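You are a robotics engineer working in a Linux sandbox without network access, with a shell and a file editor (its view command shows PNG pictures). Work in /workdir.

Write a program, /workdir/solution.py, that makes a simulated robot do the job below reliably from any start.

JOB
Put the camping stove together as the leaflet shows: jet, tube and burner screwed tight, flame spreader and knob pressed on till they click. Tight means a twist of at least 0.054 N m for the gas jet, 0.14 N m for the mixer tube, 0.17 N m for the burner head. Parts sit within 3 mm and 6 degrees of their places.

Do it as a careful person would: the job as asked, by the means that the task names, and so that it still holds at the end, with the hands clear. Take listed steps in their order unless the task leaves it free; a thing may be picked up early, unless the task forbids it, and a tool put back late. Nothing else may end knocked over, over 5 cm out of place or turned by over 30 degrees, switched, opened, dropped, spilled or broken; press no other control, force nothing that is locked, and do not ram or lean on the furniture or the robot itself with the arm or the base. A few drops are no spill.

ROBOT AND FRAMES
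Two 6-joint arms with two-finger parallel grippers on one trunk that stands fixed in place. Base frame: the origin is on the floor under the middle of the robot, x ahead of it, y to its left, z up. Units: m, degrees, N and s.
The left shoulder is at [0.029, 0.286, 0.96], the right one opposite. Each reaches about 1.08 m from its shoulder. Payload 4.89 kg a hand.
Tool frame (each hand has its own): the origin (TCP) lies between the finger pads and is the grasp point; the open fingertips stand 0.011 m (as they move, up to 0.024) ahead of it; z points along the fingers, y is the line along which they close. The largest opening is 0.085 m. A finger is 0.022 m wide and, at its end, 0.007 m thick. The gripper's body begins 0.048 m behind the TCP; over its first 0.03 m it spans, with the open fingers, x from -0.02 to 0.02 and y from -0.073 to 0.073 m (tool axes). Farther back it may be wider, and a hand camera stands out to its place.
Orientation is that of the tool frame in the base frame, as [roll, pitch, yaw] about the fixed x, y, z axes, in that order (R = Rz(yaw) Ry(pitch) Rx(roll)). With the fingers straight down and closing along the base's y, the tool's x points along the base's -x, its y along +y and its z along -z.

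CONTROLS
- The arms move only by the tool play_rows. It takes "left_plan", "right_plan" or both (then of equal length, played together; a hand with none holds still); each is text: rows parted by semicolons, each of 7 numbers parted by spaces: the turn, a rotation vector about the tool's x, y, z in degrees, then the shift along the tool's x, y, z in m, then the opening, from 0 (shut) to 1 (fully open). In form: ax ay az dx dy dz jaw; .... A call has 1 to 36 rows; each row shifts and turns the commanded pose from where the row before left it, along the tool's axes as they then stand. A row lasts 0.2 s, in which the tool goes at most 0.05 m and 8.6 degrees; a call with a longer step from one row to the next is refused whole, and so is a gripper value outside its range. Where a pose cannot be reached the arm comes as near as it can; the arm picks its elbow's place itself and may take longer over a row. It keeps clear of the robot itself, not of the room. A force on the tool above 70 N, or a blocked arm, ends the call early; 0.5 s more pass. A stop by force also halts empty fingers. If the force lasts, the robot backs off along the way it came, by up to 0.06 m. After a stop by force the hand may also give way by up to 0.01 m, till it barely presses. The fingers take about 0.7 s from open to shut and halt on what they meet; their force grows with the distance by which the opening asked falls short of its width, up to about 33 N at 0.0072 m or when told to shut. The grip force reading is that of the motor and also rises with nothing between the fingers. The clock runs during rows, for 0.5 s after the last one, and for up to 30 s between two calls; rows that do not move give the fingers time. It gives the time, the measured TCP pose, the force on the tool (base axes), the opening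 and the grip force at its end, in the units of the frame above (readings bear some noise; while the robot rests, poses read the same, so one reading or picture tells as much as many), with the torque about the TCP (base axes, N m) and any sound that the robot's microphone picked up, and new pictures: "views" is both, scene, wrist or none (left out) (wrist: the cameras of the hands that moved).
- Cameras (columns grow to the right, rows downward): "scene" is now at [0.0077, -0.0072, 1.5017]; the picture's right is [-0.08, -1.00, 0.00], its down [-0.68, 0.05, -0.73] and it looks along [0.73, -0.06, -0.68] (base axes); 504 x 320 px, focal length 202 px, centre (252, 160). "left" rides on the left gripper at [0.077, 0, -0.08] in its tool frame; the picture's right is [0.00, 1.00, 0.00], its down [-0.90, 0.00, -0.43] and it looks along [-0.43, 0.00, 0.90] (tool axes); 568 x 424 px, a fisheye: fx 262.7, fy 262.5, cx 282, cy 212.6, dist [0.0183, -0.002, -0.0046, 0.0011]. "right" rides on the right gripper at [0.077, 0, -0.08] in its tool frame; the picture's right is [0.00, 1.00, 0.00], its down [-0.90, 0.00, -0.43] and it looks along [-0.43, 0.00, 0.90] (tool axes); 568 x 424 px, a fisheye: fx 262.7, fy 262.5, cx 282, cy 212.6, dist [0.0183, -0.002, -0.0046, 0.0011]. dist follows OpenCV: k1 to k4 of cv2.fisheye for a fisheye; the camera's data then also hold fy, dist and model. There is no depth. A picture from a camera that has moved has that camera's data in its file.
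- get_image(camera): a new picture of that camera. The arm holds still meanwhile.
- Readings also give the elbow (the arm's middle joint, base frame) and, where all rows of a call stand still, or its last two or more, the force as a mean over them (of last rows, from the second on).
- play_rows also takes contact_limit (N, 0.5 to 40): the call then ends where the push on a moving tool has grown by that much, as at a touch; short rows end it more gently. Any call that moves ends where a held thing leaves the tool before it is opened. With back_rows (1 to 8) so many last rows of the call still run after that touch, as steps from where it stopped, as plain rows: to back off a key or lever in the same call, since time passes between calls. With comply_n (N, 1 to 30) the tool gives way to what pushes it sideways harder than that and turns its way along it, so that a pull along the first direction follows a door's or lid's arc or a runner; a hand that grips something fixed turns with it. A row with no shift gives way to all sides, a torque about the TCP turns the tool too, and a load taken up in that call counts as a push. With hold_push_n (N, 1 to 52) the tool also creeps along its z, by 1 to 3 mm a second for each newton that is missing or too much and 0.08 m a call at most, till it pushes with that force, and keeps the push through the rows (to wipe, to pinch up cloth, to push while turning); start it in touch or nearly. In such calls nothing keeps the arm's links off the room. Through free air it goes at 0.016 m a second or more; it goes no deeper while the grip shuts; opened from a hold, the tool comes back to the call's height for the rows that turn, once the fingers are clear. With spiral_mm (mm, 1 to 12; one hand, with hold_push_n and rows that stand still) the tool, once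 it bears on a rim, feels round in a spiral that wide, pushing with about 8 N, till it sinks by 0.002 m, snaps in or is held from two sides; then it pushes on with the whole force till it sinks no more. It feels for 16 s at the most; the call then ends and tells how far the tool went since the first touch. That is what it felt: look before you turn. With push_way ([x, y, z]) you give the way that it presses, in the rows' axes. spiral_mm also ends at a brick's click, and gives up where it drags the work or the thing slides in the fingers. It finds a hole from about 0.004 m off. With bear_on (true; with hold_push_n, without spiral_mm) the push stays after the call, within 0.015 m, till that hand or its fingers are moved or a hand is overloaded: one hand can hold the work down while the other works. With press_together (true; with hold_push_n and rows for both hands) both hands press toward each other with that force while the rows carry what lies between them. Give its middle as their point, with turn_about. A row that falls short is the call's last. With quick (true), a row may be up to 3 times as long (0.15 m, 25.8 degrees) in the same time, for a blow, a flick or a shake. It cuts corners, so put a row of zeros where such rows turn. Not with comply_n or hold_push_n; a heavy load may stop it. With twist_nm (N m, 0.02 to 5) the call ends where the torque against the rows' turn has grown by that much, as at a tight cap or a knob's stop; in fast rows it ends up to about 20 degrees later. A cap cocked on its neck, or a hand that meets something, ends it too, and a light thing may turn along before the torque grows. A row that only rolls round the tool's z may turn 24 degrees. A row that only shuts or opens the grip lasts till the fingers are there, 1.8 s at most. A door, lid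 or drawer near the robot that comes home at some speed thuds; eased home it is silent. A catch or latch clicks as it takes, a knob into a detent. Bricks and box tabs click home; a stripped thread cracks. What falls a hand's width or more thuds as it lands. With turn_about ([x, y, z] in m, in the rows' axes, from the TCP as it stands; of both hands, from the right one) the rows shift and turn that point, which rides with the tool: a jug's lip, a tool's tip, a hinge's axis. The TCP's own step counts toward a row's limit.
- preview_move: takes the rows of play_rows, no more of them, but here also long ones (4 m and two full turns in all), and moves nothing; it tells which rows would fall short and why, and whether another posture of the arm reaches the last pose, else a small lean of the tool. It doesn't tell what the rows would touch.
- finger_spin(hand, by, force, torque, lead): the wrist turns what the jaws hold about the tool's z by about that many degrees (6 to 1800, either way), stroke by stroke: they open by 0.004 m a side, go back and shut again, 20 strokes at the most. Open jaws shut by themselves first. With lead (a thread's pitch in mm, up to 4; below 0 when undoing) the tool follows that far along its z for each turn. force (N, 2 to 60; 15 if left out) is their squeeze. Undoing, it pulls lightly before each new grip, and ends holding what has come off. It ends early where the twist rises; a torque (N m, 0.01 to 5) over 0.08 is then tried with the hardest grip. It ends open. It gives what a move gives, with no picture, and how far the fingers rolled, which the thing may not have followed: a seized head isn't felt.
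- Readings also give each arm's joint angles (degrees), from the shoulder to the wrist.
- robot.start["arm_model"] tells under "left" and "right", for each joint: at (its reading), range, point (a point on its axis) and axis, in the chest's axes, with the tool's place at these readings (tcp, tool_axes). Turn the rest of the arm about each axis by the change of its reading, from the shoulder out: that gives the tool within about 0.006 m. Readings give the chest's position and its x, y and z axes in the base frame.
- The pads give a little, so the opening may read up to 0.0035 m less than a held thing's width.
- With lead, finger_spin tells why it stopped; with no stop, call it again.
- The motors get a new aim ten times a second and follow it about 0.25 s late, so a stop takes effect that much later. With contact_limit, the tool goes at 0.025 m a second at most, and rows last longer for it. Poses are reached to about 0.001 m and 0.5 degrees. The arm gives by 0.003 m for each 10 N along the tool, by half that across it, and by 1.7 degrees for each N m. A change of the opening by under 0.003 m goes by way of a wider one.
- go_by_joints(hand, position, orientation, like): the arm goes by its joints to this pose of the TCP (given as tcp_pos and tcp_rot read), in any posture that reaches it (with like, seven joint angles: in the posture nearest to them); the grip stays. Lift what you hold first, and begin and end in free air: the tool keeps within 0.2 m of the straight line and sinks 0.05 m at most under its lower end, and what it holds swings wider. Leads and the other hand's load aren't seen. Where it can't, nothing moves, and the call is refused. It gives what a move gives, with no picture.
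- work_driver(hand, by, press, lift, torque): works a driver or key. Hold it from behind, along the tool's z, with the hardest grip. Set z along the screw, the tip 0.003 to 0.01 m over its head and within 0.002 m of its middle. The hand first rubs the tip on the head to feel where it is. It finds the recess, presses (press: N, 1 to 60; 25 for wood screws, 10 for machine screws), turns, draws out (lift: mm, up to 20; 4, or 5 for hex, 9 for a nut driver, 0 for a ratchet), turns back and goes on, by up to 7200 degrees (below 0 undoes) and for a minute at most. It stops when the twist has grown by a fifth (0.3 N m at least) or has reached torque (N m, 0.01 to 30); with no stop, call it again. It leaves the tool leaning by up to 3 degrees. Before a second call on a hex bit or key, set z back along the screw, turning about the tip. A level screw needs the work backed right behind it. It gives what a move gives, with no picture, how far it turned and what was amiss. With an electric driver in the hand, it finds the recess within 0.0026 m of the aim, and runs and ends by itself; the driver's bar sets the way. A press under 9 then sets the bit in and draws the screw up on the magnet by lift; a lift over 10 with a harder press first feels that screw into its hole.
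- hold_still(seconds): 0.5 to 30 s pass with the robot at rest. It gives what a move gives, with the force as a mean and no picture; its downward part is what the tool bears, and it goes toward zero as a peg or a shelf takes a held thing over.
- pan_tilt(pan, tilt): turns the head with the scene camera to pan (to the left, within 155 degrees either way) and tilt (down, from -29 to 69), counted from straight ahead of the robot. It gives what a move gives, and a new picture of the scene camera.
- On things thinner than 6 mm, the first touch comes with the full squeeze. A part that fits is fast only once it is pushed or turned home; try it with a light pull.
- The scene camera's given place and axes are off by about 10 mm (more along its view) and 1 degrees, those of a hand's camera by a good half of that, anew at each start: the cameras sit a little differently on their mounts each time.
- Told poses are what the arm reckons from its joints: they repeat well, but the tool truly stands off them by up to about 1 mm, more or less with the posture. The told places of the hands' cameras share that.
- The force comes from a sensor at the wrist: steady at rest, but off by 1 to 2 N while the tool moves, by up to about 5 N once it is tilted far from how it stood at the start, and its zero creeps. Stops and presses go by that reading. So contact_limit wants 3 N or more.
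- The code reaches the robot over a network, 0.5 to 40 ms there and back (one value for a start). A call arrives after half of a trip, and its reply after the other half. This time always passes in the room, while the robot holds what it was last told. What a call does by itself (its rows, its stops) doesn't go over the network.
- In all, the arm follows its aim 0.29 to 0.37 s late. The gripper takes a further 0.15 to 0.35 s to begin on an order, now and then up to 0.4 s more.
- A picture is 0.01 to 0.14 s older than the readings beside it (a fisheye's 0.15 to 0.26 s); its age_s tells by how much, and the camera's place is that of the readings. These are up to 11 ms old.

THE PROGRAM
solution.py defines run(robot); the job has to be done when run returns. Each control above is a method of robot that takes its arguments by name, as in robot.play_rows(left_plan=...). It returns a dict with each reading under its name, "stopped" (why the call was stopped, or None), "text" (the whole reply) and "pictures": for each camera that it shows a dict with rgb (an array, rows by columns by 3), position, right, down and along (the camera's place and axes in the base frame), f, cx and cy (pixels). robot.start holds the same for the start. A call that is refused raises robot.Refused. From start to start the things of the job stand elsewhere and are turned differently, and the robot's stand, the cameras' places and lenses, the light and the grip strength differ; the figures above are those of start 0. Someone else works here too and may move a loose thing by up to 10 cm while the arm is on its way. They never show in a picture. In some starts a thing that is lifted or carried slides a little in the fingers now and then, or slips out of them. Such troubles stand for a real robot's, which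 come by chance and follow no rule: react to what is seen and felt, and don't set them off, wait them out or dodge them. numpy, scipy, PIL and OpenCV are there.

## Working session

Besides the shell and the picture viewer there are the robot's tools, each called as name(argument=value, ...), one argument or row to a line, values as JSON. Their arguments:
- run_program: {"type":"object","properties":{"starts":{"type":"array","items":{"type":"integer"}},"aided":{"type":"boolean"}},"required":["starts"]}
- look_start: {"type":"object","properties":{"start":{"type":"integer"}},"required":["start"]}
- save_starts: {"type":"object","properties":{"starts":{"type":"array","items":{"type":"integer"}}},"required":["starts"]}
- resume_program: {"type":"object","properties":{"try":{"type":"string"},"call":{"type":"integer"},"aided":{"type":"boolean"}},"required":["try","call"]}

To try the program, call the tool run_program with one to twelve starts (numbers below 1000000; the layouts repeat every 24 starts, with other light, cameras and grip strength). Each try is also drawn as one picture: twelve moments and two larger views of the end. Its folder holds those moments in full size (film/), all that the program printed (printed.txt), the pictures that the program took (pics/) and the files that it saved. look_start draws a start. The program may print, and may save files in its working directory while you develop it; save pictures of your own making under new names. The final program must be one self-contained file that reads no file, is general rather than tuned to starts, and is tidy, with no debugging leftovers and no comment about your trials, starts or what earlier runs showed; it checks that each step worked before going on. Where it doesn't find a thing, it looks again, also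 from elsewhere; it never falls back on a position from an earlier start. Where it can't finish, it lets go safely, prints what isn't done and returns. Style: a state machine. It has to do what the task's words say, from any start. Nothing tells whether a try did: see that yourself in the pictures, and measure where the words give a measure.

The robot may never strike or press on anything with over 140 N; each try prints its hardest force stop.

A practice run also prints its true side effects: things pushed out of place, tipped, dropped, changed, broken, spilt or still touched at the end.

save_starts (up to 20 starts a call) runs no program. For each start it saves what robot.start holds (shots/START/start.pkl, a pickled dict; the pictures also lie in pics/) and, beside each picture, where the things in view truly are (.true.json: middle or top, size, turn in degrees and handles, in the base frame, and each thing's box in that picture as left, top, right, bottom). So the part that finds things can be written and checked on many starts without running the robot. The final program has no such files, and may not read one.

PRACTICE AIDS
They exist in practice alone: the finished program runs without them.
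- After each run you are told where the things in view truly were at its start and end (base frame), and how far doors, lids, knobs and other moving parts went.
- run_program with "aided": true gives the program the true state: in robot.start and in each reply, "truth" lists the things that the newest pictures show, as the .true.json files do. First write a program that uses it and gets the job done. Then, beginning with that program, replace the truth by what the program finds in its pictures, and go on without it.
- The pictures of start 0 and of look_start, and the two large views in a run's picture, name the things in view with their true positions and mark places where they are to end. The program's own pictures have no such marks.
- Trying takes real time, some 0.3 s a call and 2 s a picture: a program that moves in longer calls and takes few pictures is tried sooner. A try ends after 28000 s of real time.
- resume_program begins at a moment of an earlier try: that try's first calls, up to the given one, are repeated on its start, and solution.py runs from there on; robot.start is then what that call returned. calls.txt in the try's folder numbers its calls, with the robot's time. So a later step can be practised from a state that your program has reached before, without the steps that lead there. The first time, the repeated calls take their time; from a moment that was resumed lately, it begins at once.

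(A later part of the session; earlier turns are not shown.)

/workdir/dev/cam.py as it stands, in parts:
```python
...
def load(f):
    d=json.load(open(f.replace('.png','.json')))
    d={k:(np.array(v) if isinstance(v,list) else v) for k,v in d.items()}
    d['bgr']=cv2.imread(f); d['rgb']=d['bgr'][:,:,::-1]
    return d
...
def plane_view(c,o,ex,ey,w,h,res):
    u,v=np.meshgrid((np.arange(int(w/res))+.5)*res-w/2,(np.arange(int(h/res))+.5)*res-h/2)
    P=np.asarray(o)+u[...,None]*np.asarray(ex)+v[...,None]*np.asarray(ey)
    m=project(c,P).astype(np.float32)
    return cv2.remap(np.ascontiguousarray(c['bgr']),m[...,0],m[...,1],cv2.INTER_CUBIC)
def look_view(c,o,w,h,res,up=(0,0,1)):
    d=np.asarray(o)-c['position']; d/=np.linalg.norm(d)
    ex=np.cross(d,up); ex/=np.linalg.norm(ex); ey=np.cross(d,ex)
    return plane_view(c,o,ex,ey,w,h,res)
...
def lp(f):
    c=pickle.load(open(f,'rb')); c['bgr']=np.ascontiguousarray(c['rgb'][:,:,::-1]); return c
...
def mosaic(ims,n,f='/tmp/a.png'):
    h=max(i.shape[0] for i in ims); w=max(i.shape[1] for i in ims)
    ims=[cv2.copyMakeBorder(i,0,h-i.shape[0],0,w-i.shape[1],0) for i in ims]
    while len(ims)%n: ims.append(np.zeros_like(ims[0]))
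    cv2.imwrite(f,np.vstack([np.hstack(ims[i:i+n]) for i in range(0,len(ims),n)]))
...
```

```bash
cd /workdir
cat > dev/motion.py <<'E'
import numpy as np
from scipy.spatial.transform import Rotation

UP = np.array([0.0, 0.0, 1.0])
FLIP = np.diag([-1.0, 1.0, -1.0])
FULL_OPENING = 0.0852


class Trouble(Exception):
    """A step went otherwise than planned."""


def unit(v):
    return v / np.maximum(np.linalg.norm(v, axis=-1, keepdims=True), 1e-12)


def wrap(degrees):
    return (degrees + 180.0) % 360.0 - 180.0


def heading(degrees):
    return np.array([np.cos(np.radians(degrees)), np.sin(np.radians(degrees)), 0.0])


def bearing(v):
    return np.degrees(np.arctan2(v[1], v[0]))


def tool(yaw, lean=0.0, side=0.0):
    """Tool axes: fingers down, tipped by `lean` toward the heading `yaw` and by `side` across it."""
    return Rotation.from_euler('ZYX', [yaw, -lean, side], degrees=True).as_matrix() @ FLIP


def finger_reach(width):
    """How far the fingertips stand ahead of the TCP at this opening."""
    return np.sqrt(0.05715 ** 2 - (width / 2 - 0.0053) ** 2) - 0.0324


class Arm:
    """One arm: what it can reach, and moves in the base frame."""

    UPPER_AND_FOREARM, WRIST_LINK, WRIST_TO_TCP, WRIST_OFFSET = 0.8168, 0.1002, 0.2419, 0.134

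    def __init__(self, robot, name):
        self.robot, self.name = robot, name
        self.sign = 1 if name == 'left' else -1
        self.shoulder = np.add(robot.start['chest position'], robot.start['arm_model'][name]['point'][0])
        self.reply = robot.start
        self.opening = FULL_OPENING
        self.aim = self.pose()

    def read(self, what):
        return np.array(self.reply[f'{self.name}_{what}'])

    def pose(self):
        return self.read('tcp_pos'), Rotation.from_euler('xyz', self.read('tcp_rot'), degrees=True).as_matrix()

    def plane(self, p, R):
        """Heading of the vertical plane in which the arm folds to reach a pose."""
        wrist = p - self.WRIST_TO_TCP * R[:, 2] - self.shoulder
        return bearing(wrist) + self.sign * np.degrees(np.arcsin(self.WRIST_OFFSET / np.hypot(*wrist[:2])))

    def angles(self, p, R):
        """Yaw, lean and side of tool axes, with the yaw counted within the wrist's range."""
        yaw, lean, side = Rotation.from_matrix(R @ FLIP).as_euler('ZYX', degrees=True)
        plane = self.plane(p, R)
        return np.array([plane + wrap(yaw - plane), -lean, side])

    def slack(self, p, R):
        """How much farther the arm could stretch at this pose, and its wrist's roll there."""
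        plane = self.plane(p, R)
        across = heading(plane + 90)
        link = unit(np.cross(R[:, 2], across))
        wrist = p - self.WRIST_TO_TCP * R[:, 2] - self.WRIST_LINK * link - self.shoulder
        roll = np.degrees(np.arctan2(R[:, 1] @ link, -R[:, 0] @ link))
        return self.UPPER_AND_FOREARM - np.hypot(wrist @ heading(plane), wrist[2]), roll

    def reaches(self, p, R, margin=0.004):
        slack, roll = self.slack(p, R)
        return slack > margin and abs(roll) < 168 and abs(R[:, 2] @ heading(self.plane(p, R) + 90)) < 0.92

    def play(self, rows, **options):
        plan = ';'.join(' '.join(f'{v:.6f}' for v in row) for row in rows)
        self.reply = self.robot.play_rows(**{self.name + '_plan': plan}, **options)
        return self.reply['stopped']

    def row(self, turn=(0, 0, 0), shift=(0, 0, 0), opening=None):
        return [*turn, *shift, np.clip((self.opening if opening is None else opening) / FULL_OPENING, 0, 1)]

    def follow(self, poses, rest=1, **options):
        """Steps through closely spaced poses; returns why it was stopped, or None."""
        rows = []
        for p, R in poses:
            p0, R0 = self.aim
            rows.append(self.row(Rotation.from_matrix(R0.T @ R).as_rotvec(degrees=True), R0.T @ (p - p0)))
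            self.aim = p, R
        rows += [self.row()] * rest
        for first in range(0, len(rows), 36):
            stopped = self.play(rows[first:first + 36], **options)
            if stopped or 'out of reach' in self.reply['text']:
                self.aim = self.pose()
                return stopped or 'out of reach'
        if np.linalg.norm(self.pose()[0] - self.aim[0]) > 0.0015:
            self.aim = self.pose()
        return None

    def line(self, start, end, step=0.04):
        a, b = self.angles(*start), self.angles(*end)
        count = int(np.ceil(max(np.linalg.norm(end[0] - start[0]) / step, np.linalg.norm(b - a) / 7.5, 1)))
        return [(start[0] + (end[0] - start[0]) * k, tool(*(a + (b - a) * k))) for k in np.arange(1, count + 1) / count]

    def move(self, *waypoints, step=0.04, **options):
        poses = [self.aim]
        for waypoint in waypoints:
            poses += self.line(poses[-1], waypoint, step)
        stopped = self.follow(poses[1:], **options)
        if stopped:
            raise Trouble(f'{self.name} arm: {stopped}')

    def feel(self, way, force=5):
        """Creeps along `way`; tells whether it touched something."""
        p, R = self.aim
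        stopped = self.follow(self.line(self.aim, (p + way, R), 0.003), rest=0, contact_limit=force)
        if stopped and 'as much as was asked' not in stopped:
            raise Trouble(f'{self.name} arm: {stopped}')
        return bool(stopped)

    def grip(self, opening):
        self.opening = opening
        self.play([self.row()])
        return float(self.read('width'))
E
cat > dev/debug.py <<'E'

import pickle
LOG=open('log.txt','w')
def log(*a):
    print(*a,file=LOG,flush=True)
KNOWN=('time_s','left_','right_','chest','head pan','left joints','right joints','stopped')
TRUTH={}
def note(r):
    for t in r.get('truth') or []: TRUTH[t['name']]=t
class Spy:
    def __init__(s,robot):
        s.r=robot; s.start=robot.start; s.Refused=robot.Refused; s.n=0; note(robot.start)
    def __getattr__(s,name):
        def f(**kw):
            r=getattr(s.r,name)(**kw); s.n+=1; note(r)
            h='left' if 'left_plan' in kw or kw.get('hand')=='left' else 'right' if 'right_plan' in kw or kw.get('hand')=='right' else None
            if h and name!='preview_move':
                o=' '.join(f'{k[:7]}={v}' for k,v in kw.items() if not k.endswith('plan'))
                ex=' | '.join(l for l in r['text'].split('\n') if not l.startswith(KNOWN))
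                j=lambda k:','.join(str(v) for v in r[h+'_'+k])
                log(f"#{s.n} {h[0].upper()} {r['time_s']} {o} p={j('tcp_pos')} r={j('tcp_rot')} F={j('wrist_force')} Tz={r[h+'_wrist_torque'][2]} w={r[h+'_width']} g={r[h+'_grasp_force']}",(r['stopped'] or '').replace('the force on the tool changed by as much as was asked','TOUCH').split(';')[0][:110],ex[:200])
            return r
        return f
E
cat > dev/e5.py <<'E'
PARTS={'priming dish':(0.048,0.009,0.002),'air collar':(0.03,0.014,0.005),'wind guard':(0.058,0.018,0.008),'gas jet':(0.012,0.019,0.009),'mixer tube':(0.022,0.046,0.018),
'wick ring':(0.037,0.01,0.002),'burner head':(0.037,0.03,0.019),'flame spreader':(0.03,0.022,0.013),'valve knob':(0.026,0.018,0.008)}
TOP={'priming dish':0.789,'wick ring':0.789,'gas jet':0.789,'mixer tube':0.803,'air collar':0.828,'wind guard':0.828,'burner head':0.83,'flame spreader':0.848,'valve knob':0.785}
A=np.array
def park(a): a.move((A([0.62,0.33*a.sign,0.95]),tool(0)))
def pic(a,name=None):
    r=a.robot.get_image(camera=a.name)
    if name:
        c=r['pictures'][a.name]; c['tcp']={a.name:a.pose()}; c['width']={a.name:float(a.read('width'))}; c['truth']=r.get('truth')
        pickle.dump(c,open(name+'.pkl','wb'))
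def show(n):
    t=TRUTH[n]; u=TRUTH['stove base']
    log('TRUTH',n,t['centre'],t['yaw'],t['tilt'],t['foot_top_z'],'base',u['centre'],u['yaw'])
def post():
    u=TRUTH['stove base']
    return A([*u['centre'][:2],0])+0.006*heading(u['yaw']+90),u['yaw']+90
def tighten(a,n,goal):
    p,R=a.pose()
    for i in range(40):
        a.play([a.row((0,0,3))]+[a.row()]*2,hold_push_n=10)
        if abs(a.read('wrist_torque')[2])>goal: break
    pic(a); show(n)
def screw(a,n,stop,goal):
    w=PARTS[n][0]; total=0; z0=a.pose()[0][2]
    for i in range(8):
        r0=a.slack(*a.pose())[1]; deg=min(r0+160,300); k=int(np.ceil(deg/16))
        st=a.play([a.row((0,0,deg/k))]*k,hold_push_n=4,twist_nm=stop)
        total+=r0-a.slack(*a.pose())[1]; log('total',total,a.slack(*a.pose()),a.read('joint angles'))
        if st: break
        p,R=a.pose(); a.aim=(p-0.003*UP,R); a.opening=w+0.01
        a.play([a.row(shift=(0,0,-0.003)),a.row()]+[a.row((0,0,-300/13))]*13)
        a.grip(0)
    tighten(a,n,goal)
def leave(a,w,lift=0.0):
    a.aim=a.pose(); a.opening=w+0.012
    a.play([a.row(shift=(0,0,-lift)),a.row(),a.row()])
    p,R=a.aim; a.move((A([p[0],p[1],0.92]),R))
def fit(arms,T,n):
    log('==',n)
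    w,hh,gz=PARTS[n]; p=A(T[n]['centre']); z0=p[2]-hh/2
    a=arms['left' if p[1]>0 else 'right']; off=gz+finger_reach(w); R=tool(0)
    a.opening=w+0.02
    a.move((A([p[0],p[1],0.91]),R),(A([p[0],p[1],z0+off+0.015]),R))
    a.move((A([p[0],p[1],z0+off]),R),step=0.008)
    got=a.grip(w-0.004 if n=='wick ring' else 0)
    if got<w-0.0038: raise Trouble('missed')
    P,yaw=post()
    if n=='valve knob': P=P-0.08*heading(yaw)
    a.move((A([p[0],p[1],0.91]),R),(P+0.91*UP,R),(P+(TOP[n]+0.005+off)*UP,R))
    pic(a,n[-4:]+'0')
    a.feel(-0.055*UP); pic(a,n[-4:]+'1'); show(n); log('foot',a.pose()[0][2]-off)
    lift=0
    if n=='gas jet': screw(a,n,0.05,0.10); lift=0.004
    if n=='mixer tube': screw(a,n,0.08,0.22); lift=0.004
    if n=='burner head': screw(a,n,0.08,0.26); lift=0.004
    if n in('flame spreader','valve knob'):
        for f in (5,10,15,20,30):
            a.play([a.row()]*4,hold_push_n=f)
            if 'click' in a.reply['text']: break
        pic(a); show(n); lift=0.006
    leave(a,w,lift); pic(a,n[-4:]+'2'); show(n)
    park(a)
def support(arms,k):
    a=arms['right']; P,yaw=post(); log('== support',k)
    src=A([0.867,-0.111-0.052*k,0.845+finger_reach(0.003)]); turn=(60,-60,180)[k]; slot=(-120,120,0)[k]
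    y0=(0,0,180)[k]
    a.opening=0.02
    a.move((src+0.05*UP,tool(y0-3*(k==2)*0))); a.move((src,tool(y0)),step=0.015); pic(a,f'sup{k}a')
    a.grip(0)
    dst=P+0.06*heading(yaw+slot)+(src[2]+0.036)*UP
    a.move((src+0.025*UP,tool(y0)),step=0.008); pic(a,f'sup{k}b')
    a.move((src+0.06*UP,tool(y0)),(dst+0.024*UP,tool(y0+turn+yaw)),(dst,tool(y0+turn+yaw))); pic(a,f'sup{k}c')
    a.feel(-0.04*UP); log('foot',a.pose()[0][2]-src[2]+0.751)
    leave(a,0.003); pic(a,f'sup{k}d')
    log([ (t['centre'],t['yaw'],t['tilt'],t['foot_top_z']) for t in a.robot.get_image(camera='scene')['truth'] if t['name']=='pot support'])
def run(robot):
    robot=Spy(robot); T=dict(TRUTH)
    arms={h:Arm(robot,h) for h in ('left','right')}
    for a in arms.values(): park(a)
    for n in TOP: fit(arms,T,n)
    for k in range(3): support(arms,k)
E
cat dev/motion.py dev/debug.py dev/e5.py > solution.py; python3 - <<'E'
import pickle,sys
sys.path.insert(0,'dev')
from motion import *
class R: start=pickle.load(open('shots/1/start.pkl','rb'))
for h in ('left','right'):
    a=Arm(R,h); print(a.plane(*a.pose()),a.slack(*a.pose()),a.read('joint angles'),a.angles(*a.pose()), a.slack(a.pose()[0],tool(30)))
    j=a.read('joint angles')[3]; print(0.8168-np.sqrt(.425**2+.392**2+2*.425*.392*np.cos(np.radians(j))))
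print(finger_reach(np.array([0,.085,.05])))
E
```

```text
-11.921581212041882 (np.float64(0.2757835044443918), np.float64(-11.921598850118174)) [ 12.    3.    0.   97.1 100.2  89.9  11.9] [ 1.77635684e-14 -0.00000000e+00 -1.00000000e-01] (np.float64(0.2756115242378824), np.float64(-41.96814634156922))
0.27540828603490064
-10.204802081911176 (np.float64(0.29087700462618526), np.float64(-10.304817440764062)) [-10.2   3.3   0.   99.9 103.3  90.1 -10.3] [ 0.1 -0.  -0.1] (np.float64(0.2908833389055101), np.float64(-40.25182936367922))
0.290489992697364
[0.02450371 0.01098528 0.0212473 ]
```

```bash
cd /workdir; python3 - <<'E'
s=open('dev/e5.py').read()
s=s.replace("deg=min(r0+160,300)","deg=min(160-r0,300)").replace("total+=r0-a.slack(*a.pose())[1]","total-=r0-a.slack(*a.pose())[1]")
i=s.index('def support'); j=s.index('def run')
s=s[:i]+'''def support(arms,k):
    a=arms['right']; P,yaw=post(); log('== support',k)
    lean=(0,0,-11)[k]; turn=(60,-60,180)[k]; slot=(-120,120,0)[k]
    R0=tool(0,lean); R1=tool(turn+yaw,lean); fr=finger_reach(0.003)
    src=A([0.867,-0.111-0.052*k,0.845])
    at=lambda p,R:(p-fr*R[:,2],R)
    a.opening=0.02
    a.move(at(src+0.05*UP,R0)); a.move(at(src,R0),step=0.015); pic(a,f'sup{k}a')
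    a.grip(0)
    dst=P+0.06*heading(yaw+slot)+(src[2]+0.036)*UP
    a.move(at(src+0.025*UP,R0),step=0.008); pic(a,f'sup{k}b')
    hi=0.13 if k else 0.06
    a.move(at(src+0.06*UP,R0),at(dst+0.024*UP+0.04*heading(-90)*(k==2)+0.03*heading(180)*(k==1),R1)) if k==0 else None
    if k==1: a.move(at(src+0.06*UP,R0),at(A([0.72,-0.1,0.91]),tool(-60)),at(A([0.72,0.08,0.91]),tool(-60)),at(dst+0.015*UP,R1))
    if k==2: a.move(at(src+0.045*UP,R0),at(A([0.85,-0.2,0.89]),tool(90,lean)),at(A([0.91,-0.12,0.89]),tool(178,lean)),at(dst+0.005*UP,R1))
    a.move(at(dst,R1)); pic(a,f'sup{k}c')
    a.feel(-0.04*UP); log('foot',(a.pose()[0]+fr*R1[:,2])[2]-src[2]+0.751)
    leave(a,0.003); pic(a,f'sup{k}d')
    log([ (t['centre'],t['yaw'],t['tilt'],t['foot_top_z']) for t in a.robot.get_image(camera='scene')['truth'] if t['name']=='pot support'])
'''+s[j:]
s=s.replace("A([p[0],p[1],0.92]),R))","A([p[0],p[1],0.905]),R))")
open('dev/e5.py','w').write(s)
E
cat dev/motion.py dev/debug.py dev/e5.py > solution.py
```

```text
(no output)
```

run_program(
  starts=[19],
  aided=true,
)

```text
start 19: the program crashed; ended at 267 s after 132 calls; force stops 0; side effects: none; picture: runs/010_start19/film.png
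truly, at the start (base frame, m): pot support middle [0.882, -0.111, 0.805], turned 180.0 degrees; pot support middle [0.882, -0.163, 0.805], turned 180.0 degrees; pot support middle [0.882, -0.215, 0.805], turned 180.0 degrees; priming dish middle [0.886, 0.167, 0.755], turned -125.0 degrees; wick ring middle [0.64, -0.121, 0.745], turned -24.0 degrees; air collar middle [0.673, 0.147, 0.747], turned -22.0 degrees; wind guard middle [0.932, 0.279, 0.749], turned -47.0 degrees; gas jet middle [0.724, 0.175, 0.76], turned -13.0 degrees; mixer tube middle [0.701, 0.074, 0.774], turned 54.0 degrees; burner head middle [0.786, -0.122, 0.766], turned -132.0 degrees; flame spreader middle [0.821, -0.295, 0.751], turned 95.0 degrees; valve knob middle [0.736, -0.196, 0.76], turned 81.0 degrees; stove base middle [0.824, 0.0, 0.77], turned -90.0 degrees; stove kit board middle [0.825, 0.0, 0.754], turned -90.0 degrees
truly, at the end (base frame, m): pot support middle [0.882, -0.112, 0.805], turned 180.0 degrees; pot support middle [0.882, -0.164, 0.805], turned 180.0 degrees; pot support middle [0.882, -0.216, 0.805], turned 180.0 degrees; priming dish middle [0.83, -0.001, 0.771], turned -126.0 degrees; wick ring middle [0.83, -0.001, 0.774], turned -22.0 degrees; wind guard middle [0.83, -0.001, 0.822], turned -54.0 degrees; mixer tube middle [0.83, -0.001, 0.804], turned 54.0 degrees; burner head middle [0.83, -0.001, 0.83], turned -163.0 degrees; flame spreader middle [0.742, -0.317, 0.751], turned 116.0 degrees; valve knob middle [0.736, -0.196, 0.76], turned 81.0 degrees; stove base middle [0.824, 0.0, 0.77], turned -90.0 degrees; stove kit board middle [0.825, 0.0, 0.754], turned -90.0 degrees; stove leaflet middle [1.091, -0.039, 0.873], turned -91.0 degrees
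Traceback (most recent call last):
  File "solution.py", line 240, in run
    for n in TOP: fit(arms,T,n)
                  ~~~^^^^^^^^^^
  File "solution.py", line 200, in fit
    if got<w-0.0038: raise Trouble('missed')
                     ^^^^^^^^^^^^^^^^^^^^^^^
<run_path>.Trouble: missed
```

```bash
cd /workdir; d=$(ls -d runs/* | tail -1); grep -v 'g=[0-9.]*  $' $d/log.txt | sed 's/ r=[^ ]*//; s/np.float64//g; s/stopped in row//' | cut -c1-170; grep 'hold_pu' $d/log.txt | awk '{printf "%s %s %s; ", $1,$3,$(NF-2)}'
```

```text
== priming dish
#8 L 16.2 contact=5 p=0.8295,-0.0004,0.7905 F=-0.2,0.2,1.0 Tz=0.03 w=0.0476 g=42.6  12 (left hand): TOUCH 
TRUTH priming dish [0.83, 0.0, 0.772] -125.0 0 [0.767, 0.776] base [0.824, 0.0, 0.77] -90.0
foot 0.7668959955188506
TRUTH priming dish [0.83, 0.0, 0.771] -125.0 0 [0.767, 0.776] base [0.824, 0.0, 0.77] -90.0
== wick ring
#19 R 34.3 contact=5 p=0.8302,0.0005,0.7989 F=0.0,0.8,1.2 Tz=0.0 w=0.0364 g=16.1  10 (right hand): TOUCH 
TRUTH wick ring [0.83, 0.0, 0.779] -23.0 0 [0.773, 0.784] base [0.824, 0.0, 0.77] -90.0
foot 0.7736953014575207
TRUTH wick ring [0.83, 0.0, 0.774] -22.0 0 [0.769, 0.779] base [0.824, 0.0, 0.77] -90.0
== gas jet
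#30 L 50.9 contact=5 p=0.8309,-0.0006,0.8187 F=0.1,0.1,0.2 Tz=0.04 w=0.0119 g=42.7  5 (left hand): TOUCH 
TRUTH gas jet [0.83, -0.001, 0.795] 0.0 0 [0.785, 0.804] base [0.824, -0.001, 0.77] -90.0
foot 0.7849542871249294
total 180.1009497184294 ((0.04302223431708396), (160.2495669237231)) [  19.9   64.7    0.    37.3  101.9   90.  -160.3]
total 480.0119432688608 ((0.04300322561327219), (159.96731394245464)) [  19.8   64.7    0.    37.3  102.    89.9 -160. ]
total 779.9482692497788 ((0.04290994274843196), (159.8848440188871)) [  19.8   64.8    0.    37.1  101.8   89.9 -159.9]
#41 L 85.1 hold_pu=4 twist_n=0.05 p=0.8305,-0.0007,0.8179 F=0.8,0.4,0.3 Tz=-0.03 w=0.0119 g=42.7  19 (left hand): the torque grew by the amount asked 
total 1068.0960571863018 ((0.04271391305894745), (148.0576672302435)) [  19.8   64.8    0.    37.2  101.9   90.  -148.1]
TRUTH gas jet [0.831, -0.001, 0.792] 10.0 0 [0.783, 0.802] base [0.825, 0.0, 0.77] -90.0
TRUTH gas jet [0.831, -0.001, 0.792] 10.0 0 [0.783, 0.802] base [0.825, 0.0, 0.77] -90.0
== mixer tube
#53 L 106.0 contact=5 p=0.8298,-0.0006,0.8263 F=0.1,0.5,0.5 Tz=0.02 w=0.0218 g=42.8  11 (left hand): TOUCH 
TRUTH mixer tube [0.831, 0.0, 0.807] 54.0 0 [0.784, 0.83] base [0.825, 0.0, 0.77] -90.0
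foot 0.7838349624109858
total 180.34536201453128 ((0.04281204354367529), (160.4261553168288)) [  19.9   64.1    0.    37.4  101.9   90.1 -160.5]
total 480.77101702991183 ((0.043281611180170376), (160.41305658370874)) [  19.9   64.1    0.    37.4  101.7   90.  -160.4]
total 780.3248666650954 ((0.04319763839365398), (159.8600134942893)) [  19.9   64.1    0.    37.5  101.9   90.2 -159.9]
#64 L 141.8 hold_pu=4 twist_n=0.08 p=0.8302,-0.0008,0.8257 F=0.5,0.3,-0.1 Tz=-0.1 w=0.0218 g=43.1  19 (left hand): the torque grew by the amount asked 
total 1058.8613201425687 ((0.04256855917725633), (138.35072772352243)) [  19.9   64.2    0.    37.2  101.4   90.  -138.3]
TRUTH mixer tube [0.83, -0.001, 0.804] 62.0 0 [0.781, 0.827] base [0.824, -0.001, 0.77] -90.0
TRUTH mixer tube [0.83, -0.001, 0.804] 62.0 0 [0.781, 0.827] base [0.824, -0.001, 0.77] -90.0
== air collar
#79 L 168.6 contact=5 p=0.8291,-0.0011,0.8119 F=0.5,0.7,0.1 Tz=0.03 w=0.0296 g=42.9  19 (left hand): TOUCH 
TRUTH air collar [0.83, -0.001, 0.791] -21.0 0 [0.784, 0.798] base [0.824, -0.001, 0.77] -90.0
foot 0.7829792001122142
TRUTH air collar [0.83, -0.001, 0.791] -21.0 0 [0.784, 0.798] base [0.824, -0.001, 0.77] -90.0
== wind guard
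#90 L 187.2 contact=5 p=0.8297,-0.0015,0.8436 F=0.4,0.4,0.1 Tz=0.04 w=0.0561 g=41.9  8 (left hand): TOUCH 
TRUTH wind guard [0.83, -0.001, 0.822] -45.0 0 [0.813, 0.831] base [0.824, -0.001, 0.77] -90.0
foot 0.8159958415124329
TRUTH wind guard [0.83, -0.001, 0.822] -45.0 0 [0.813, 0.831] base [0.824, -0.001, 0.77] -90.0
== burner head
#101 R 203.3 contact=5 p=0.8301,-0.0002,0.8601 F=-0.2,0.0,1.6 Tz=0.01 w=0.0367 g=42.2  8 (right hand): TOUCH 
TRUTH burner head [0.83, -0.001, 0.833] -134.0 0 [0.818, 0.848] base [0.824, -0.001, 0.77] -90.0
foot 0.8178953014575207
total 140.49427981154227 ((0.03770189390716827), (160.20443066364405)) [ 19.8  62.8   0.   34.9  97.7  90.  160.2]
total 440.7314083566756 ((0.03769195412880311), (160.13937485360563)) [ 19.9  62.8   0.   34.9  97.8  90.1 160.1]
total 740.6315985521667 ((0.03776045507790804), (159.80502370991366)) [ 19.8  62.7   0.   34.9  97.7  89.9 159.8]
total 1041.0244980175798 ((0.03810697132496388), (160.1581481606238)) [ 19.8  62.7   0.   34.9  97.7  90.1 160.2]
#115 R 244.3 hold_pu=4 twist_n=0.08 p=0.83,-0.0004,0.8629 F=0.1,-0.2,1.0 Tz=-0.1 w=0.0367 g=41.6  5 (right hand): the torque grew by the amount asked 
total 1083.5052870010893 ((0.0369397504127319), (-97.60004986535178)) [ 19.8  62.8   0.   34.5  97.2  90.  -97.5]
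TRUTH burner head [0.83, -0.001, 0.83] -163.0 0 [0.815, 0.845] base [0.824, 0.0, 0.77] -90.0
TRUTH burner head [0.83, -0.001, 0.83] -163.0 0 [0.815, 0.845] base [0.824, 0.0, 0.77] -90.0
== flame spreader
#32 54.0 Tz=0.02; #35 63.5 Tz=0.04; #38 73.7 Tz=0.04; #41 85.1 the; #42 86.4 Tz=0.11; #55 111.1 Tz=0.06; #58 120.5 Tz=0.03; #61 130.2 Tz=0.04; #64 141.8 the; #65 143.0 Tz=0.16; #66 144.3 Tz=0.2; #67 145.5 Tz=0.21; #68 146.8 Tz=0.24; #103 205.8 Tz=0.03; #106 216.6 Tz=0.03; #109 226.6 Tz=0.03; #112 236.9 Tz=0.02; #115 244.3 the; #116 245.5 Tz=0.1; #117 246.8 Tz=0.11; #118 248.0 Tz=0.12; #119 249.3 Tz=0.17; #120 250.6 Tz=0.17; #121 251.8 Tz=0.21; #122 253.1 Tz=0.19; #123 254.3 Tz=0.24; #124 255.6 Tz=0.28; 
```

```bash
cd /workdir; tail -8 runs/010_start19/log.txt | cut -c1-150; tail -8 runs/010_start19/calls.txt; python3 - <<'E'
s=open('dev/e5.py').read()
s=s[:s.index('def run')]
open('dev/e5lib.py','w').write(s)
open('dev/e6.py','w').write('''def run(robot):
    robot=Spy(robot)
    arms={h:Arm(robot,h) for h in ('left','right')}
    a=arms['right']; a.move((A([0.75,-0.25,0.93]),tool(0))); pic(a); robot.get_image(camera='scene'); T=dict(TRUTH)
    for n in list(TOP)[-2:]: fit(arms,T,n)
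    for k in range(3): support(arms,k)
''')
E
sed -i "s/self.reply = robot.start$/self.reply = robot.start/" dev/motion.py
cat dev/motion.py dev/debug.py dev/e5lib.py dev/e6.py > solution.py
```

```text
#126 R 256.8  p=0.8298,-0.0001,0.8612 r=179.8,-0.1,-89.3 F=0.2,-0.5,0.1 Tz=-0.01 w=0.049 g=0.0  
#127 R 258.1  p=0.8301,0.0,0.9034 r=179.8,0.0,-89.3 F=0.5,-0.5,-0.4 Tz=-0.01 w=0.049 g=0.0  
TRUTH burner head [0.83, -0.001, 0.83] -163.0 0 [0.815, 0.845] base [0.824, 0.0, 0.77] -90.0
#129 R 261.6  p=0.6197,-0.3307,0.9499 r=-180.0,0.1,180.0 F=0.3,-0.2,-0.2 Tz=-0.02 w=0.049 g=0.0  
== flame spreader
#130 R 264.2  p=0.8217,-0.2955,0.7921 r=-179.8,0.1,-180.0 F=-0.1,0.3,0.4 Tz=0.0 w=0.05 g=0.0  
#131 R 265.5  p=0.8219,-0.2959,0.7773 r=-179.8,0.1,-180.0 F=0.0,0.0,0.9 Tz=0.0 w=0.05 g=0.1  
#132 R 266.9  p=0.8219,-0.2959,0.7773 r=-179.8,0.1,-180.0 F=0.1,0.0,0.6 Tz=0.0 w=0.0 g=31.5  
125 255.6 s get_image
126 256.8 s play_rows
127 258.1 s play_rows
128 258.1 s get_image
129 261.6 s play_rows
130 264.2 s play_rows
131 265.5 s play_rows
132 266.9 s play_rows
```

resume_program(
  try="010_start19",
  call=132,
  aided=true,
)

```text
start 19: the program crashed; ended at 274 s after 6 calls; force stops 0; side effects: st spreader is still touched; picture: runs/011_start19/film.png
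truly, at the start (base frame, m): pot support middle [0.882, -0.111, 0.805], turned 180.0 degrees; pot support middle [0.882, -0.163, 0.805], turned 180.0 degrees; pot support middle [0.882, -0.215, 0.805], turned 180.0 degrees; priming dish middle [0.886, 0.167, 0.755], turned -125.0 degrees; wick ring middle [0.64, -0.121, 0.745], turned -24.0 degrees; air collar middle [0.673, 0.147, 0.747], turned -22.0 degrees; wind guard middle [0.932, 0.279, 0.749], turned -47.0 degrees; gas jet middle [0.724, 0.175, 0.76], turned -13.0 degrees; mixer tube middle [0.701, 0.074, 0.774], turned 54.0 degrees; burner head middle [0.786, -0.122, 0.766], turned -132.0 degrees; flame spreader middle [0.821, -0.295, 0.751], turned 95.0 degrees; valve knob middle [0.736, -0.196, 0.76], turned 81.0 degrees; stove base middle [0.824, 0.0, 0.77], turned -90.0 degrees; stove kit board middle [0.825, 0.0, 0.754], turned -90.0 degrees
truly, at the end (base frame, m): pot support middle [0.882, -0.112, 0.805], turned 180.0 degrees; pot support middle [0.882, -0.164, 0.805], turned 180.0 degrees; pot support middle [0.882, -0.216, 0.805], turned 180.0 degrees; priming dish middle [0.83, -0.001, 0.771], turned -126.0 degrees; wick ring middle [0.83, -0.001, 0.774], turned -22.0 degrees; air collar middle [0.83, -0.001, 0.791], turned -30.0 degrees; wind guard middle [0.83, -0.001, 0.822], turned -54.0 degrees; gas jet middle [0.83, -0.001, 0.792], turned 10.0 degrees; mixer tube middle [0.83, -0.001, 0.804], turned 54.0 degrees; burner head middle [0.83, -0.001, 0.83], turned -163.0 degrees; flame spreader middle [0.742, -0.317, 0.751], turned 116.0 degrees; valve knob middle [0.736, -0.196, 0.76], turned 81.0 degrees; stove base middle [0.824, 0.0, 0.77], turned -90.0 degrees; stove kit board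 middle [0.825, 0.0, 0.754], turned -90.0 degrees; stove leaflet middle [1.091, -0.039, 0.873], turned -91.0 degrees
Traceback (most recent call last):
  File "solution.py", line 240, in run
    for n in list(TOP)[-2:]: fit(arms,T,n)
                             ~~~^^^^^^^^^^
  File "solution.py", line 200, in fit
    if got<w-0.0038: raise Trouble('missed')
                     ^^^^^^^^^^^^^^^^^^^^^^^
<run_path>.Trouble: missed
```

```bash
cd /workdir; d=$(ls -d runs/* | tail -1); echo $d; grep -v '^#[0-9]* . [0-9.]*  p=.*g=[0-9.]*  $' $d/log.txt | sed 's/np.float64//g; s/stopped in row//' | cut -c1-270
```

```text
runs/011_start19
== flame spreader
```

```bash
cd /workdir; cat runs/011_start19/log.txt | cut -c1-200; ls runs/011_start19/pics
```

```text
#1 R 268.8  p=0.7494,-0.2506,0.9302 r=179.7,0.1,180.0 F=0.4,0.0,0.3 Tz=-0.01 w=0.0847 g=0.0  
== flame spreader
#4 R 270.7  p=0.7418,-0.3172,0.7918 r=179.7,0.1,180.0 F=-0.2,0.3,0.6 Tz=0.0 w=0.05 g=0.2  
#5 R 271.9  p=0.742,-0.3173,0.7772 r=179.7,0.1,180.0 F=-0.3,-0.5,0.9 Tz=0.01 w=0.05 g=0.1  
#6 R 273.6  p=0.742,-0.317,0.7778 r=179.7,0.1,180.0 F=-0.4,0.2,3.1 Tz=0.0 w=0.0061 g=40.7  
165_right.json
165_right.png
166_scene.json
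166_scene.png
```

```bash
cd /workdir; python3 - <<'E'
import sys; sys.path.insert(0,'dev')
from cam import *
c=load('runs/011_start19/pics/165_right.png')
mosaic([c['bgr'][::-1,::-1],look_view(c,(0.742,-0.317,0.751),.08,.08,.0002)],2)
E
```

```text
(no output)
```

View /tmp/a.png

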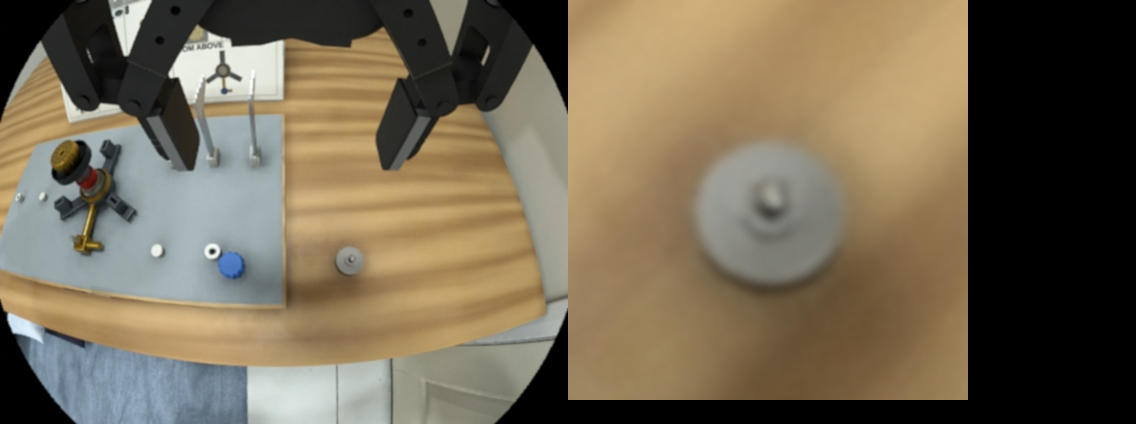

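```bash
cd /workdir; python3 - <<'E'
import sys,os; sys.path.insert(0,'dev')
from cam import *
for f in sorted(glob.glob('runs/010_start19/*.pkl'),key=os.path.getmtime):
    c=lp(f); print(f.split('/')[-1],[(t['centre'],t['yaw'],t['tilt']) for t in c['truth'] if t['name']=='flame spreader'],end='; ')
ims=[]
for f in sorted(glob.glob('runs/010_start19/pics/*right.png')):
    c=load(f); m=plane_view(c,(0.78,-0.3,0.75),(0,-1,0),(-1,0,0),.2,.2,.001); cv2.putText(m,f[-13:-10],(3,16),0,.6,(0,255,255),2); ims.append(m)
mosaic(ims,5)
E
grep -n ' R ' runs/010_start19/log.txt | head -12 | cut -c1-90
```

```text
dish0.pkl [([0.821, -0.295, 0.751], 95.0, 0)]; dish1.pkl [([0.821, -0.295, 0.751], 95.0, 0)]; dish2.pkl [([0.821, -0.295, 0.751], 95.0, 0)]; ring0.pkl [([0.821, -0.295, 0.751], 95.0, 0)]; ring1.pkl [([0.821, -0.295, 0.751], 95.0, 0)]; ring2.pkl [([0.821, -0.295, 0.751], 95.0, 0)];  jet0.pkl [([0.821, -0.295, 0.751], 95.0, 0)];  jet1.pkl [([0.821, -0.295, 0.751], 95.0, 0)];  jet2.pkl [([0.821, -0.295, 0.751], 95.0, 0)]; tube0.pkl [([0.821, -0.295, 0.751], 95.0, 0)]; tube1.pkl [([0.821, -0.295, 0.751], 95.0, 0)]; tube2.pkl [([0.821, -0.295, 0.751], 95.0, 0)]; llar0.pkl [([0.821, -0.295, 0.751], 95.0, 0)]; llar1.pkl [([0.821, -0.295, 0.751], 95.0, 0)]; llar2.pkl [([0.821, -0.295, 0.751], 95.0, 0)]; uard0.pkl [([0.821, -0.295, 0.751], 95.0, 0)]; uard1.pkl [([0.821, -0.295, 0.751], 95.0, 0)]; uard2.pkl [([0.821, -0.295, 0.751], 95.0, 0)]; head0.pkl [([0.821, -0.295, 0.751], 95.0, 0)]; head1.pkl [([0.821, -0.295, 0.751], 95.0, 0)]; head2.pkl [([0.821, -0.295, 0.751], 95.0, 0)]; 2:#2 R 3.3  p=0.62,-0.3301,0.9507 r=-180.0,0.0,-180.0 F=-0.1,0.5,0.6 Tz=0.0 w=0.0853 g=0.0
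16:#14 R 25.1  p=0.6395,-0.1213,0.7805 r=-180.0,0.0,-180.0 F=0.1,-0.2,1.3 Tz=0.01 w=0.0571
17:#15 R 26.4  p=0.6393,-0.1214,0.7655 r=-180.0,0.0,-180.0 F=0.8,0.4,0.7 Tz=0.01 w=0.0571 
18:#16 R 28.3  p=0.6393,-0.1214,0.7656 r=-180.0,0.0,-180.0 F=0.3,0.3,0.5 Tz=0.02 w=0.0364 
19:#17 R 31.7  p=0.8302,0.0002,0.8192 r=-180.0,0.0,-180.0 F=0.4,0.2,0.4 Tz=0.01 w=0.0364 g
20:#19 R 34.3 contact=5 p=0.8302,0.0005,0.7989 r=-180.0,0.0,-180.0 F=0.0,0.8,1.2 Tz=0.0 w=
23:#21 R 36.0  p=0.8301,0.0005,0.7989 r=-180.0,0.0,-180.0 F=0.6,0.5,0.4 Tz=0.01 w=0.0483 g
24:#22 R 37.4  p=0.8301,0.0004,0.9049 r=-180.0,0.0,-180.0 F=0.1,0.0,0.3 Tz=-0.02 w=0.0483 
26:#24 R 40.3  p=0.6193,-0.3314,0.9497 r=179.9,0.0,-180.0 F=0.5,0.6,0.3 Tz=0.0 w=0.0483 g=
111:#96 R 196.0  p=0.7862,-0.1217,0.8079 r=-180.0,0.0,-179.9 F=-0.3,-0.3,0.5 Tz=0.02 w=0.0
112:#97 R 197.3  p=0.7861,-0.1217,0.7931 r=-180.0,0.0,-179.9 F=0.3,-0.5,0.2 Tz=0.01 w=0.05
113:#98 R 198.7  p=0.786,-0.1217,0.7931 r=-180.0,0.0,-179.9 F=0.6,-1.0,0.3 Tz=0.01 w=0.036
```

View /tmp/a.png

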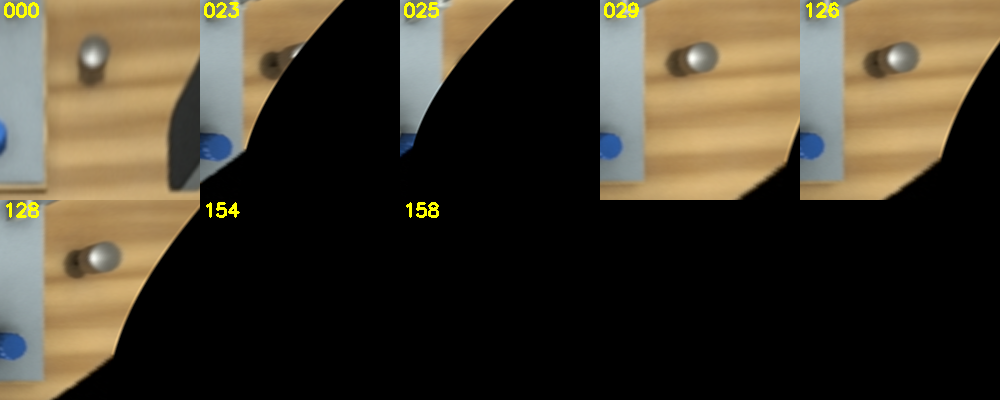

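```bash
cd /workdir
cat > dev/e6.py <<'E'
def hold(G,R,xg,d,w): return (G-R@A([xg,0,finger_reach(w)-d]),R)
def run(robot):
    robot=Spy(robot)
    arms={h:Arm(robot,h) for h in ('left','right')}
    a=arms['right']; a.opening=0.05; a.move((A([0.8,-0.3,0.86]),tool(0)))
    G=A([0.742,-0.317,0.746]); R=tool(90,40); R2=tool(90,-50)
    a.move(hold(G+0.05*UP,R,0.0075,0.003,0.03)); pic(a,'f0'); a.move(hold(G,R,0.0075,0.003,0.03),step=0.01); a.grip(0); pic(a,'f1'); show('flame spreader')
    a.move(hold(G+0.04*UP,R,0.0075,0.003,0.03),hold(G+0.04*UP,R2,0.0075,0.003,0.03)); pic(a,'f2'); show('flame spreader')
    a.move(hold(G+0.013*UP,R2,0.0075,0.003,0.03),step=0.01); a.feel(-0.008*UP,4); a.grip(0.045); pic(a,'f3'); show('flame spreader')
    a.move(hold(G+0.06*UP,R2,0.0075,0.003,0.03),hold(G+0.06*UP,R,0.0075,0.003,0.03)); pic(a,'f4'); show('flame spreader')
    t=TRUTH['flame spreader']; G=A(t['centre'])-0.005*heading(90); G[2]=0.755
    g=(-0.004,0.003,0.03)
    a.move(hold(G,R,*g),step=0.01); a.grip(0); pic(a,'f5'); show('flame spreader')
    P,yaw=post(); R3=tool(150,-50)
    a.move(hold(G+0.05*UP,R,*g),hold(G+0.14*UP,R3,*g),hold(P+0.9*UP,R3,*g),hold(P+(0.848+0.016)*UP,R3,*g)); pic(a,'f6'); show('flame spreader')
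    a.feel(-0.015*UP); pic(a,'f7'); show('flame spreader')
    a.grip(0.045); p,R=a.aim; a.move((p+0.04*UP,R),(P+0.915*UP,tool(20))); a.grip(0); pic(a,'f8'); show('flame spreader')
    a.feel(-0.04*UP)
    for f in (5,10,15,20,30,40):
        a.play([a.row()]*4,hold_push_n=f)
        if 'click' in a.reply['text']: break
    a.aim=a.pose(); a.move((P+0.915*UP,tool(20))); pic(a); show('flame spreader')
    fit(arms,dict(TRUTH),'valve knob')
    for k in range(3): support(arms,k)
E
cat dev/motion.py dev/debug.py dev/e5lib.py dev/e6.py > solution.py
```

```text
(no output)
```

resume_program(
  try="010_start19",
  call=132,
  aided=true,
)

```text
start 19: the program crashed; ended at 304 s after 23 calls; force stops 0; side effects: none; picture: runs/012_start19/film.png
truly, at the start (base frame, m): pot support middle [0.882, -0.111, 0.805], turned 180.0 degrees; pot support middle [0.882, -0.163, 0.805], turned 180.0 degrees; pot support middle [0.882, -0.215, 0.805], turned 180.0 degrees; priming dish middle [0.886, 0.167, 0.755], turned -125.0 degrees; wick ring middle [0.64, -0.121, 0.745], turned -24.0 degrees; air collar middle [0.673, 0.147, 0.747], turned -22.0 degrees; wind guard middle [0.932, 0.279, 0.749], turned -47.0 degrees; gas jet middle [0.724, 0.175, 0.76], turned -13.0 degrees; mixer tube middle [0.701, 0.074, 0.774], turned 54.0 degrees; burner head middle [0.786, -0.122, 0.766], turned -132.0 degrees; flame spreader middle [0.821, -0.295, 0.751], turned 95.0 degrees; valve knob middle [0.736, -0.196, 0.76], turned 81.0 degrees; stove base middle [0.824, 0.0, 0.77], turned -90.0 degrees; stove kit board middle [0.825, 0.0, 0.754], turned -90.0 degrees
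truly, at the end (base frame, m): pot support middle [0.882, -0.112, 0.805], turned 180.0 degrees; pot support middle [0.882, -0.164, 0.805], turned 180.0 degrees; pot support middle [0.882, -0.216, 0.805], turned 180.0 degrees; priming dish middle [0.83, -0.001, 0.771], turned -126.0 degrees; wick ring middle [0.83, -0.001, 0.774], turned -22.0 degrees; air collar middle [0.83, -0.001, 0.791], turned -30.0 degrees; wind guard middle [0.83, -0.001, 0.822], turned -54.0 degrees; mixer tube middle [0.83, -0.001, 0.804], turned 54.0 degrees; burner head middle [0.83, -0.001, 0.83], turned -163.0 degrees; flame spreader middle [0.83, 0.0, 0.848], turned 27.0 degrees; valve knob middle [0.736, -0.196, 0.76], turned 81.0 degrees; stove base middle [0.824, 0.0, 0.77], turned -90.0 degrees; stove kit board middle [0.825, 0.0, 0.754], turned -90.0 degrees; stove leaflet middle [1.091, -0.039, 0.873], turned -91.0 degrees
Traceback (most recent call last):
  File "solution.py", line 252, in run
    a.grip(0.045); p,R=a.aim; a.move((p+0.04*UP,R),(P+0.915*UP,tool(20))); a.grip(0); pic(a,'f8'); show('flame spreader')
                              ~~~~~~^^^^^^^^^^^^^^^^^^^^^^^^^^^^^^^^^^^^^
  File "solution.py", line 118, in move
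    raise Trouble(f'{self.name} arm: {stopped}')
<run_path>.Trouble: right arm: out of reach
```

```bash
cd /workdir; d=$(ls -d runs/* | tail -1); echo $d; grep -v '^#[0-9]* . [0-9.]*  p=.*g=0.[0-9.]*  $' $d/log.txt | sed 's/np.float64//g; s/stopped in row//' | cut -c1-250
```

```text
runs/012_start19
#5 R 276.2  p=0.7419,-0.3244,0.7666 r=-180.0,40.0,-90.0 F=0.6,-0.5,0.8 Tz=0.07 w=0.0299 g=41.8  
TRUTH flame spreader [0.742, -0.317, 0.751] 116.0 179 [0.74, 0.763] base [0.824, 0.0, 0.77] -90.0
#7 R 279.9  p=0.7416,-0.2964,0.7931 r=-180.0,-49.9,-90.0 F=-2.0,0.6,0.0 Tz=0.2 w=0.0299 g=41.8  
TRUTH flame spreader [0.742, -0.312, 0.785] 178.0 90 [0.765, 0.805] base [0.824, 0.0, 0.77] -90.0
#9 R 281.4  p=0.7413,-0.2964,0.7662 r=-180.0,-49.9,-90.0 F=-2.0,1.4,0.3 Tz=0.21 w=0.0299 g=41.8  
#10 R 282.6 contact=4 p=0.7415,-0.2966,0.7635 r=-180.0,-49.9,-90.0 F=-1.3,1.0,1.0 Tz=0.17 w=0.0299 g=42.1  3 (right hand): TOUCH 
TRUTH flame spreader [0.734, -0.312, 0.755] -1.0 90 [0.739, 0.771] base [0.824, 0.0, 0.77] -90.0
TRUTH flame spreader [0.719, -0.311, 0.755] -2.0 90 [0.735, 0.776] base [0.824, 0.0, 0.77] -90.0
#16 R 291.9  p=0.7186,-0.332,0.7684 r=-179.7,39.9,-89.8 F=0.8,-0.6,0.8 Tz=0.09 w=0.0299 g=42.5  
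TRUTH flame spreader [0.719, -0.311, 0.755] -1.0 90 [0.735, 0.776] base [0.824, 0.0, 0.77] -90.0
#18 R 298.2  p=0.8181,0.0077,0.8805 r=179.9,-50.2,-29.8 F=-0.2,0.6,-0.4 Tz=-0.01 w=0.0299 g=42.7  
TRUTH flame spreader [0.83, 0.001, 0.859] 28.0 1 [0.848, 0.871] base [0.824, 0.0, 0.77] -90.0
#20 R 299.7 contact=5 p=0.8184,0.0067,0.8755 r=179.8,-50.2,-29.8 F=-0.4,0.0,0.8 Tz=-0.06 w=0.0299 g=43.0  5 (right hand): TOUCH 
TRUTH flame spreader [0.83, 0.0, 0.854] 28.0 1 [0.843, 0.866] base [0.824, 0.0, 0.77] -90.0
#23 R 303.6  p=0.8212,0.0045,0.9151 r=-179.9,-33.5,-72.6 F=-1.0,0.4,-0.1 Tz=0.04 w=0.0452 g=0.0  right hand out of reach, approached as far as the arm can: row 9 (row 9: joint 3 at its end (1 is at the shoulder); short by 0.001 m and 6.0 degrees)
```

```bash
cd /workdir; tail -3 runs/012_start19/calls.txt; cat > dev/e6.py <<'E'
def run(robot):
    robot=Spy(robot)
    arms={h:Arm(robot,h) for h in ('left','right')}
    a=arms['right']; P,yaw=post(); a.opening=0.045
    a.move((P+0.915*UP,tool(110,0)),(P+0.915*UP,tool(20))); a.grip(0); pic(a,'f8'); show('flame spreader')
    a.feel(-0.04*UP)
    for f in (5,10,15,20,30,40):
        a.play([a.row()]*4,hold_push_n=f)
        if 'click' in a.reply['text']: break
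    a.aim=a.pose(); a.move((P+0.915*UP,tool(20))); pic(a); show('flame spreader')
    fit(arms,dict(TRUTH),'valve knob')
    for k in range(3): support(arms,k)
E
cat dev/motion.py dev/debug.py dev/e5lib.py dev/e6.py > solution.py
```

```text
153 299.7 s get_image
154 301.0 s play_rows
155 303.6 s play_rows
```

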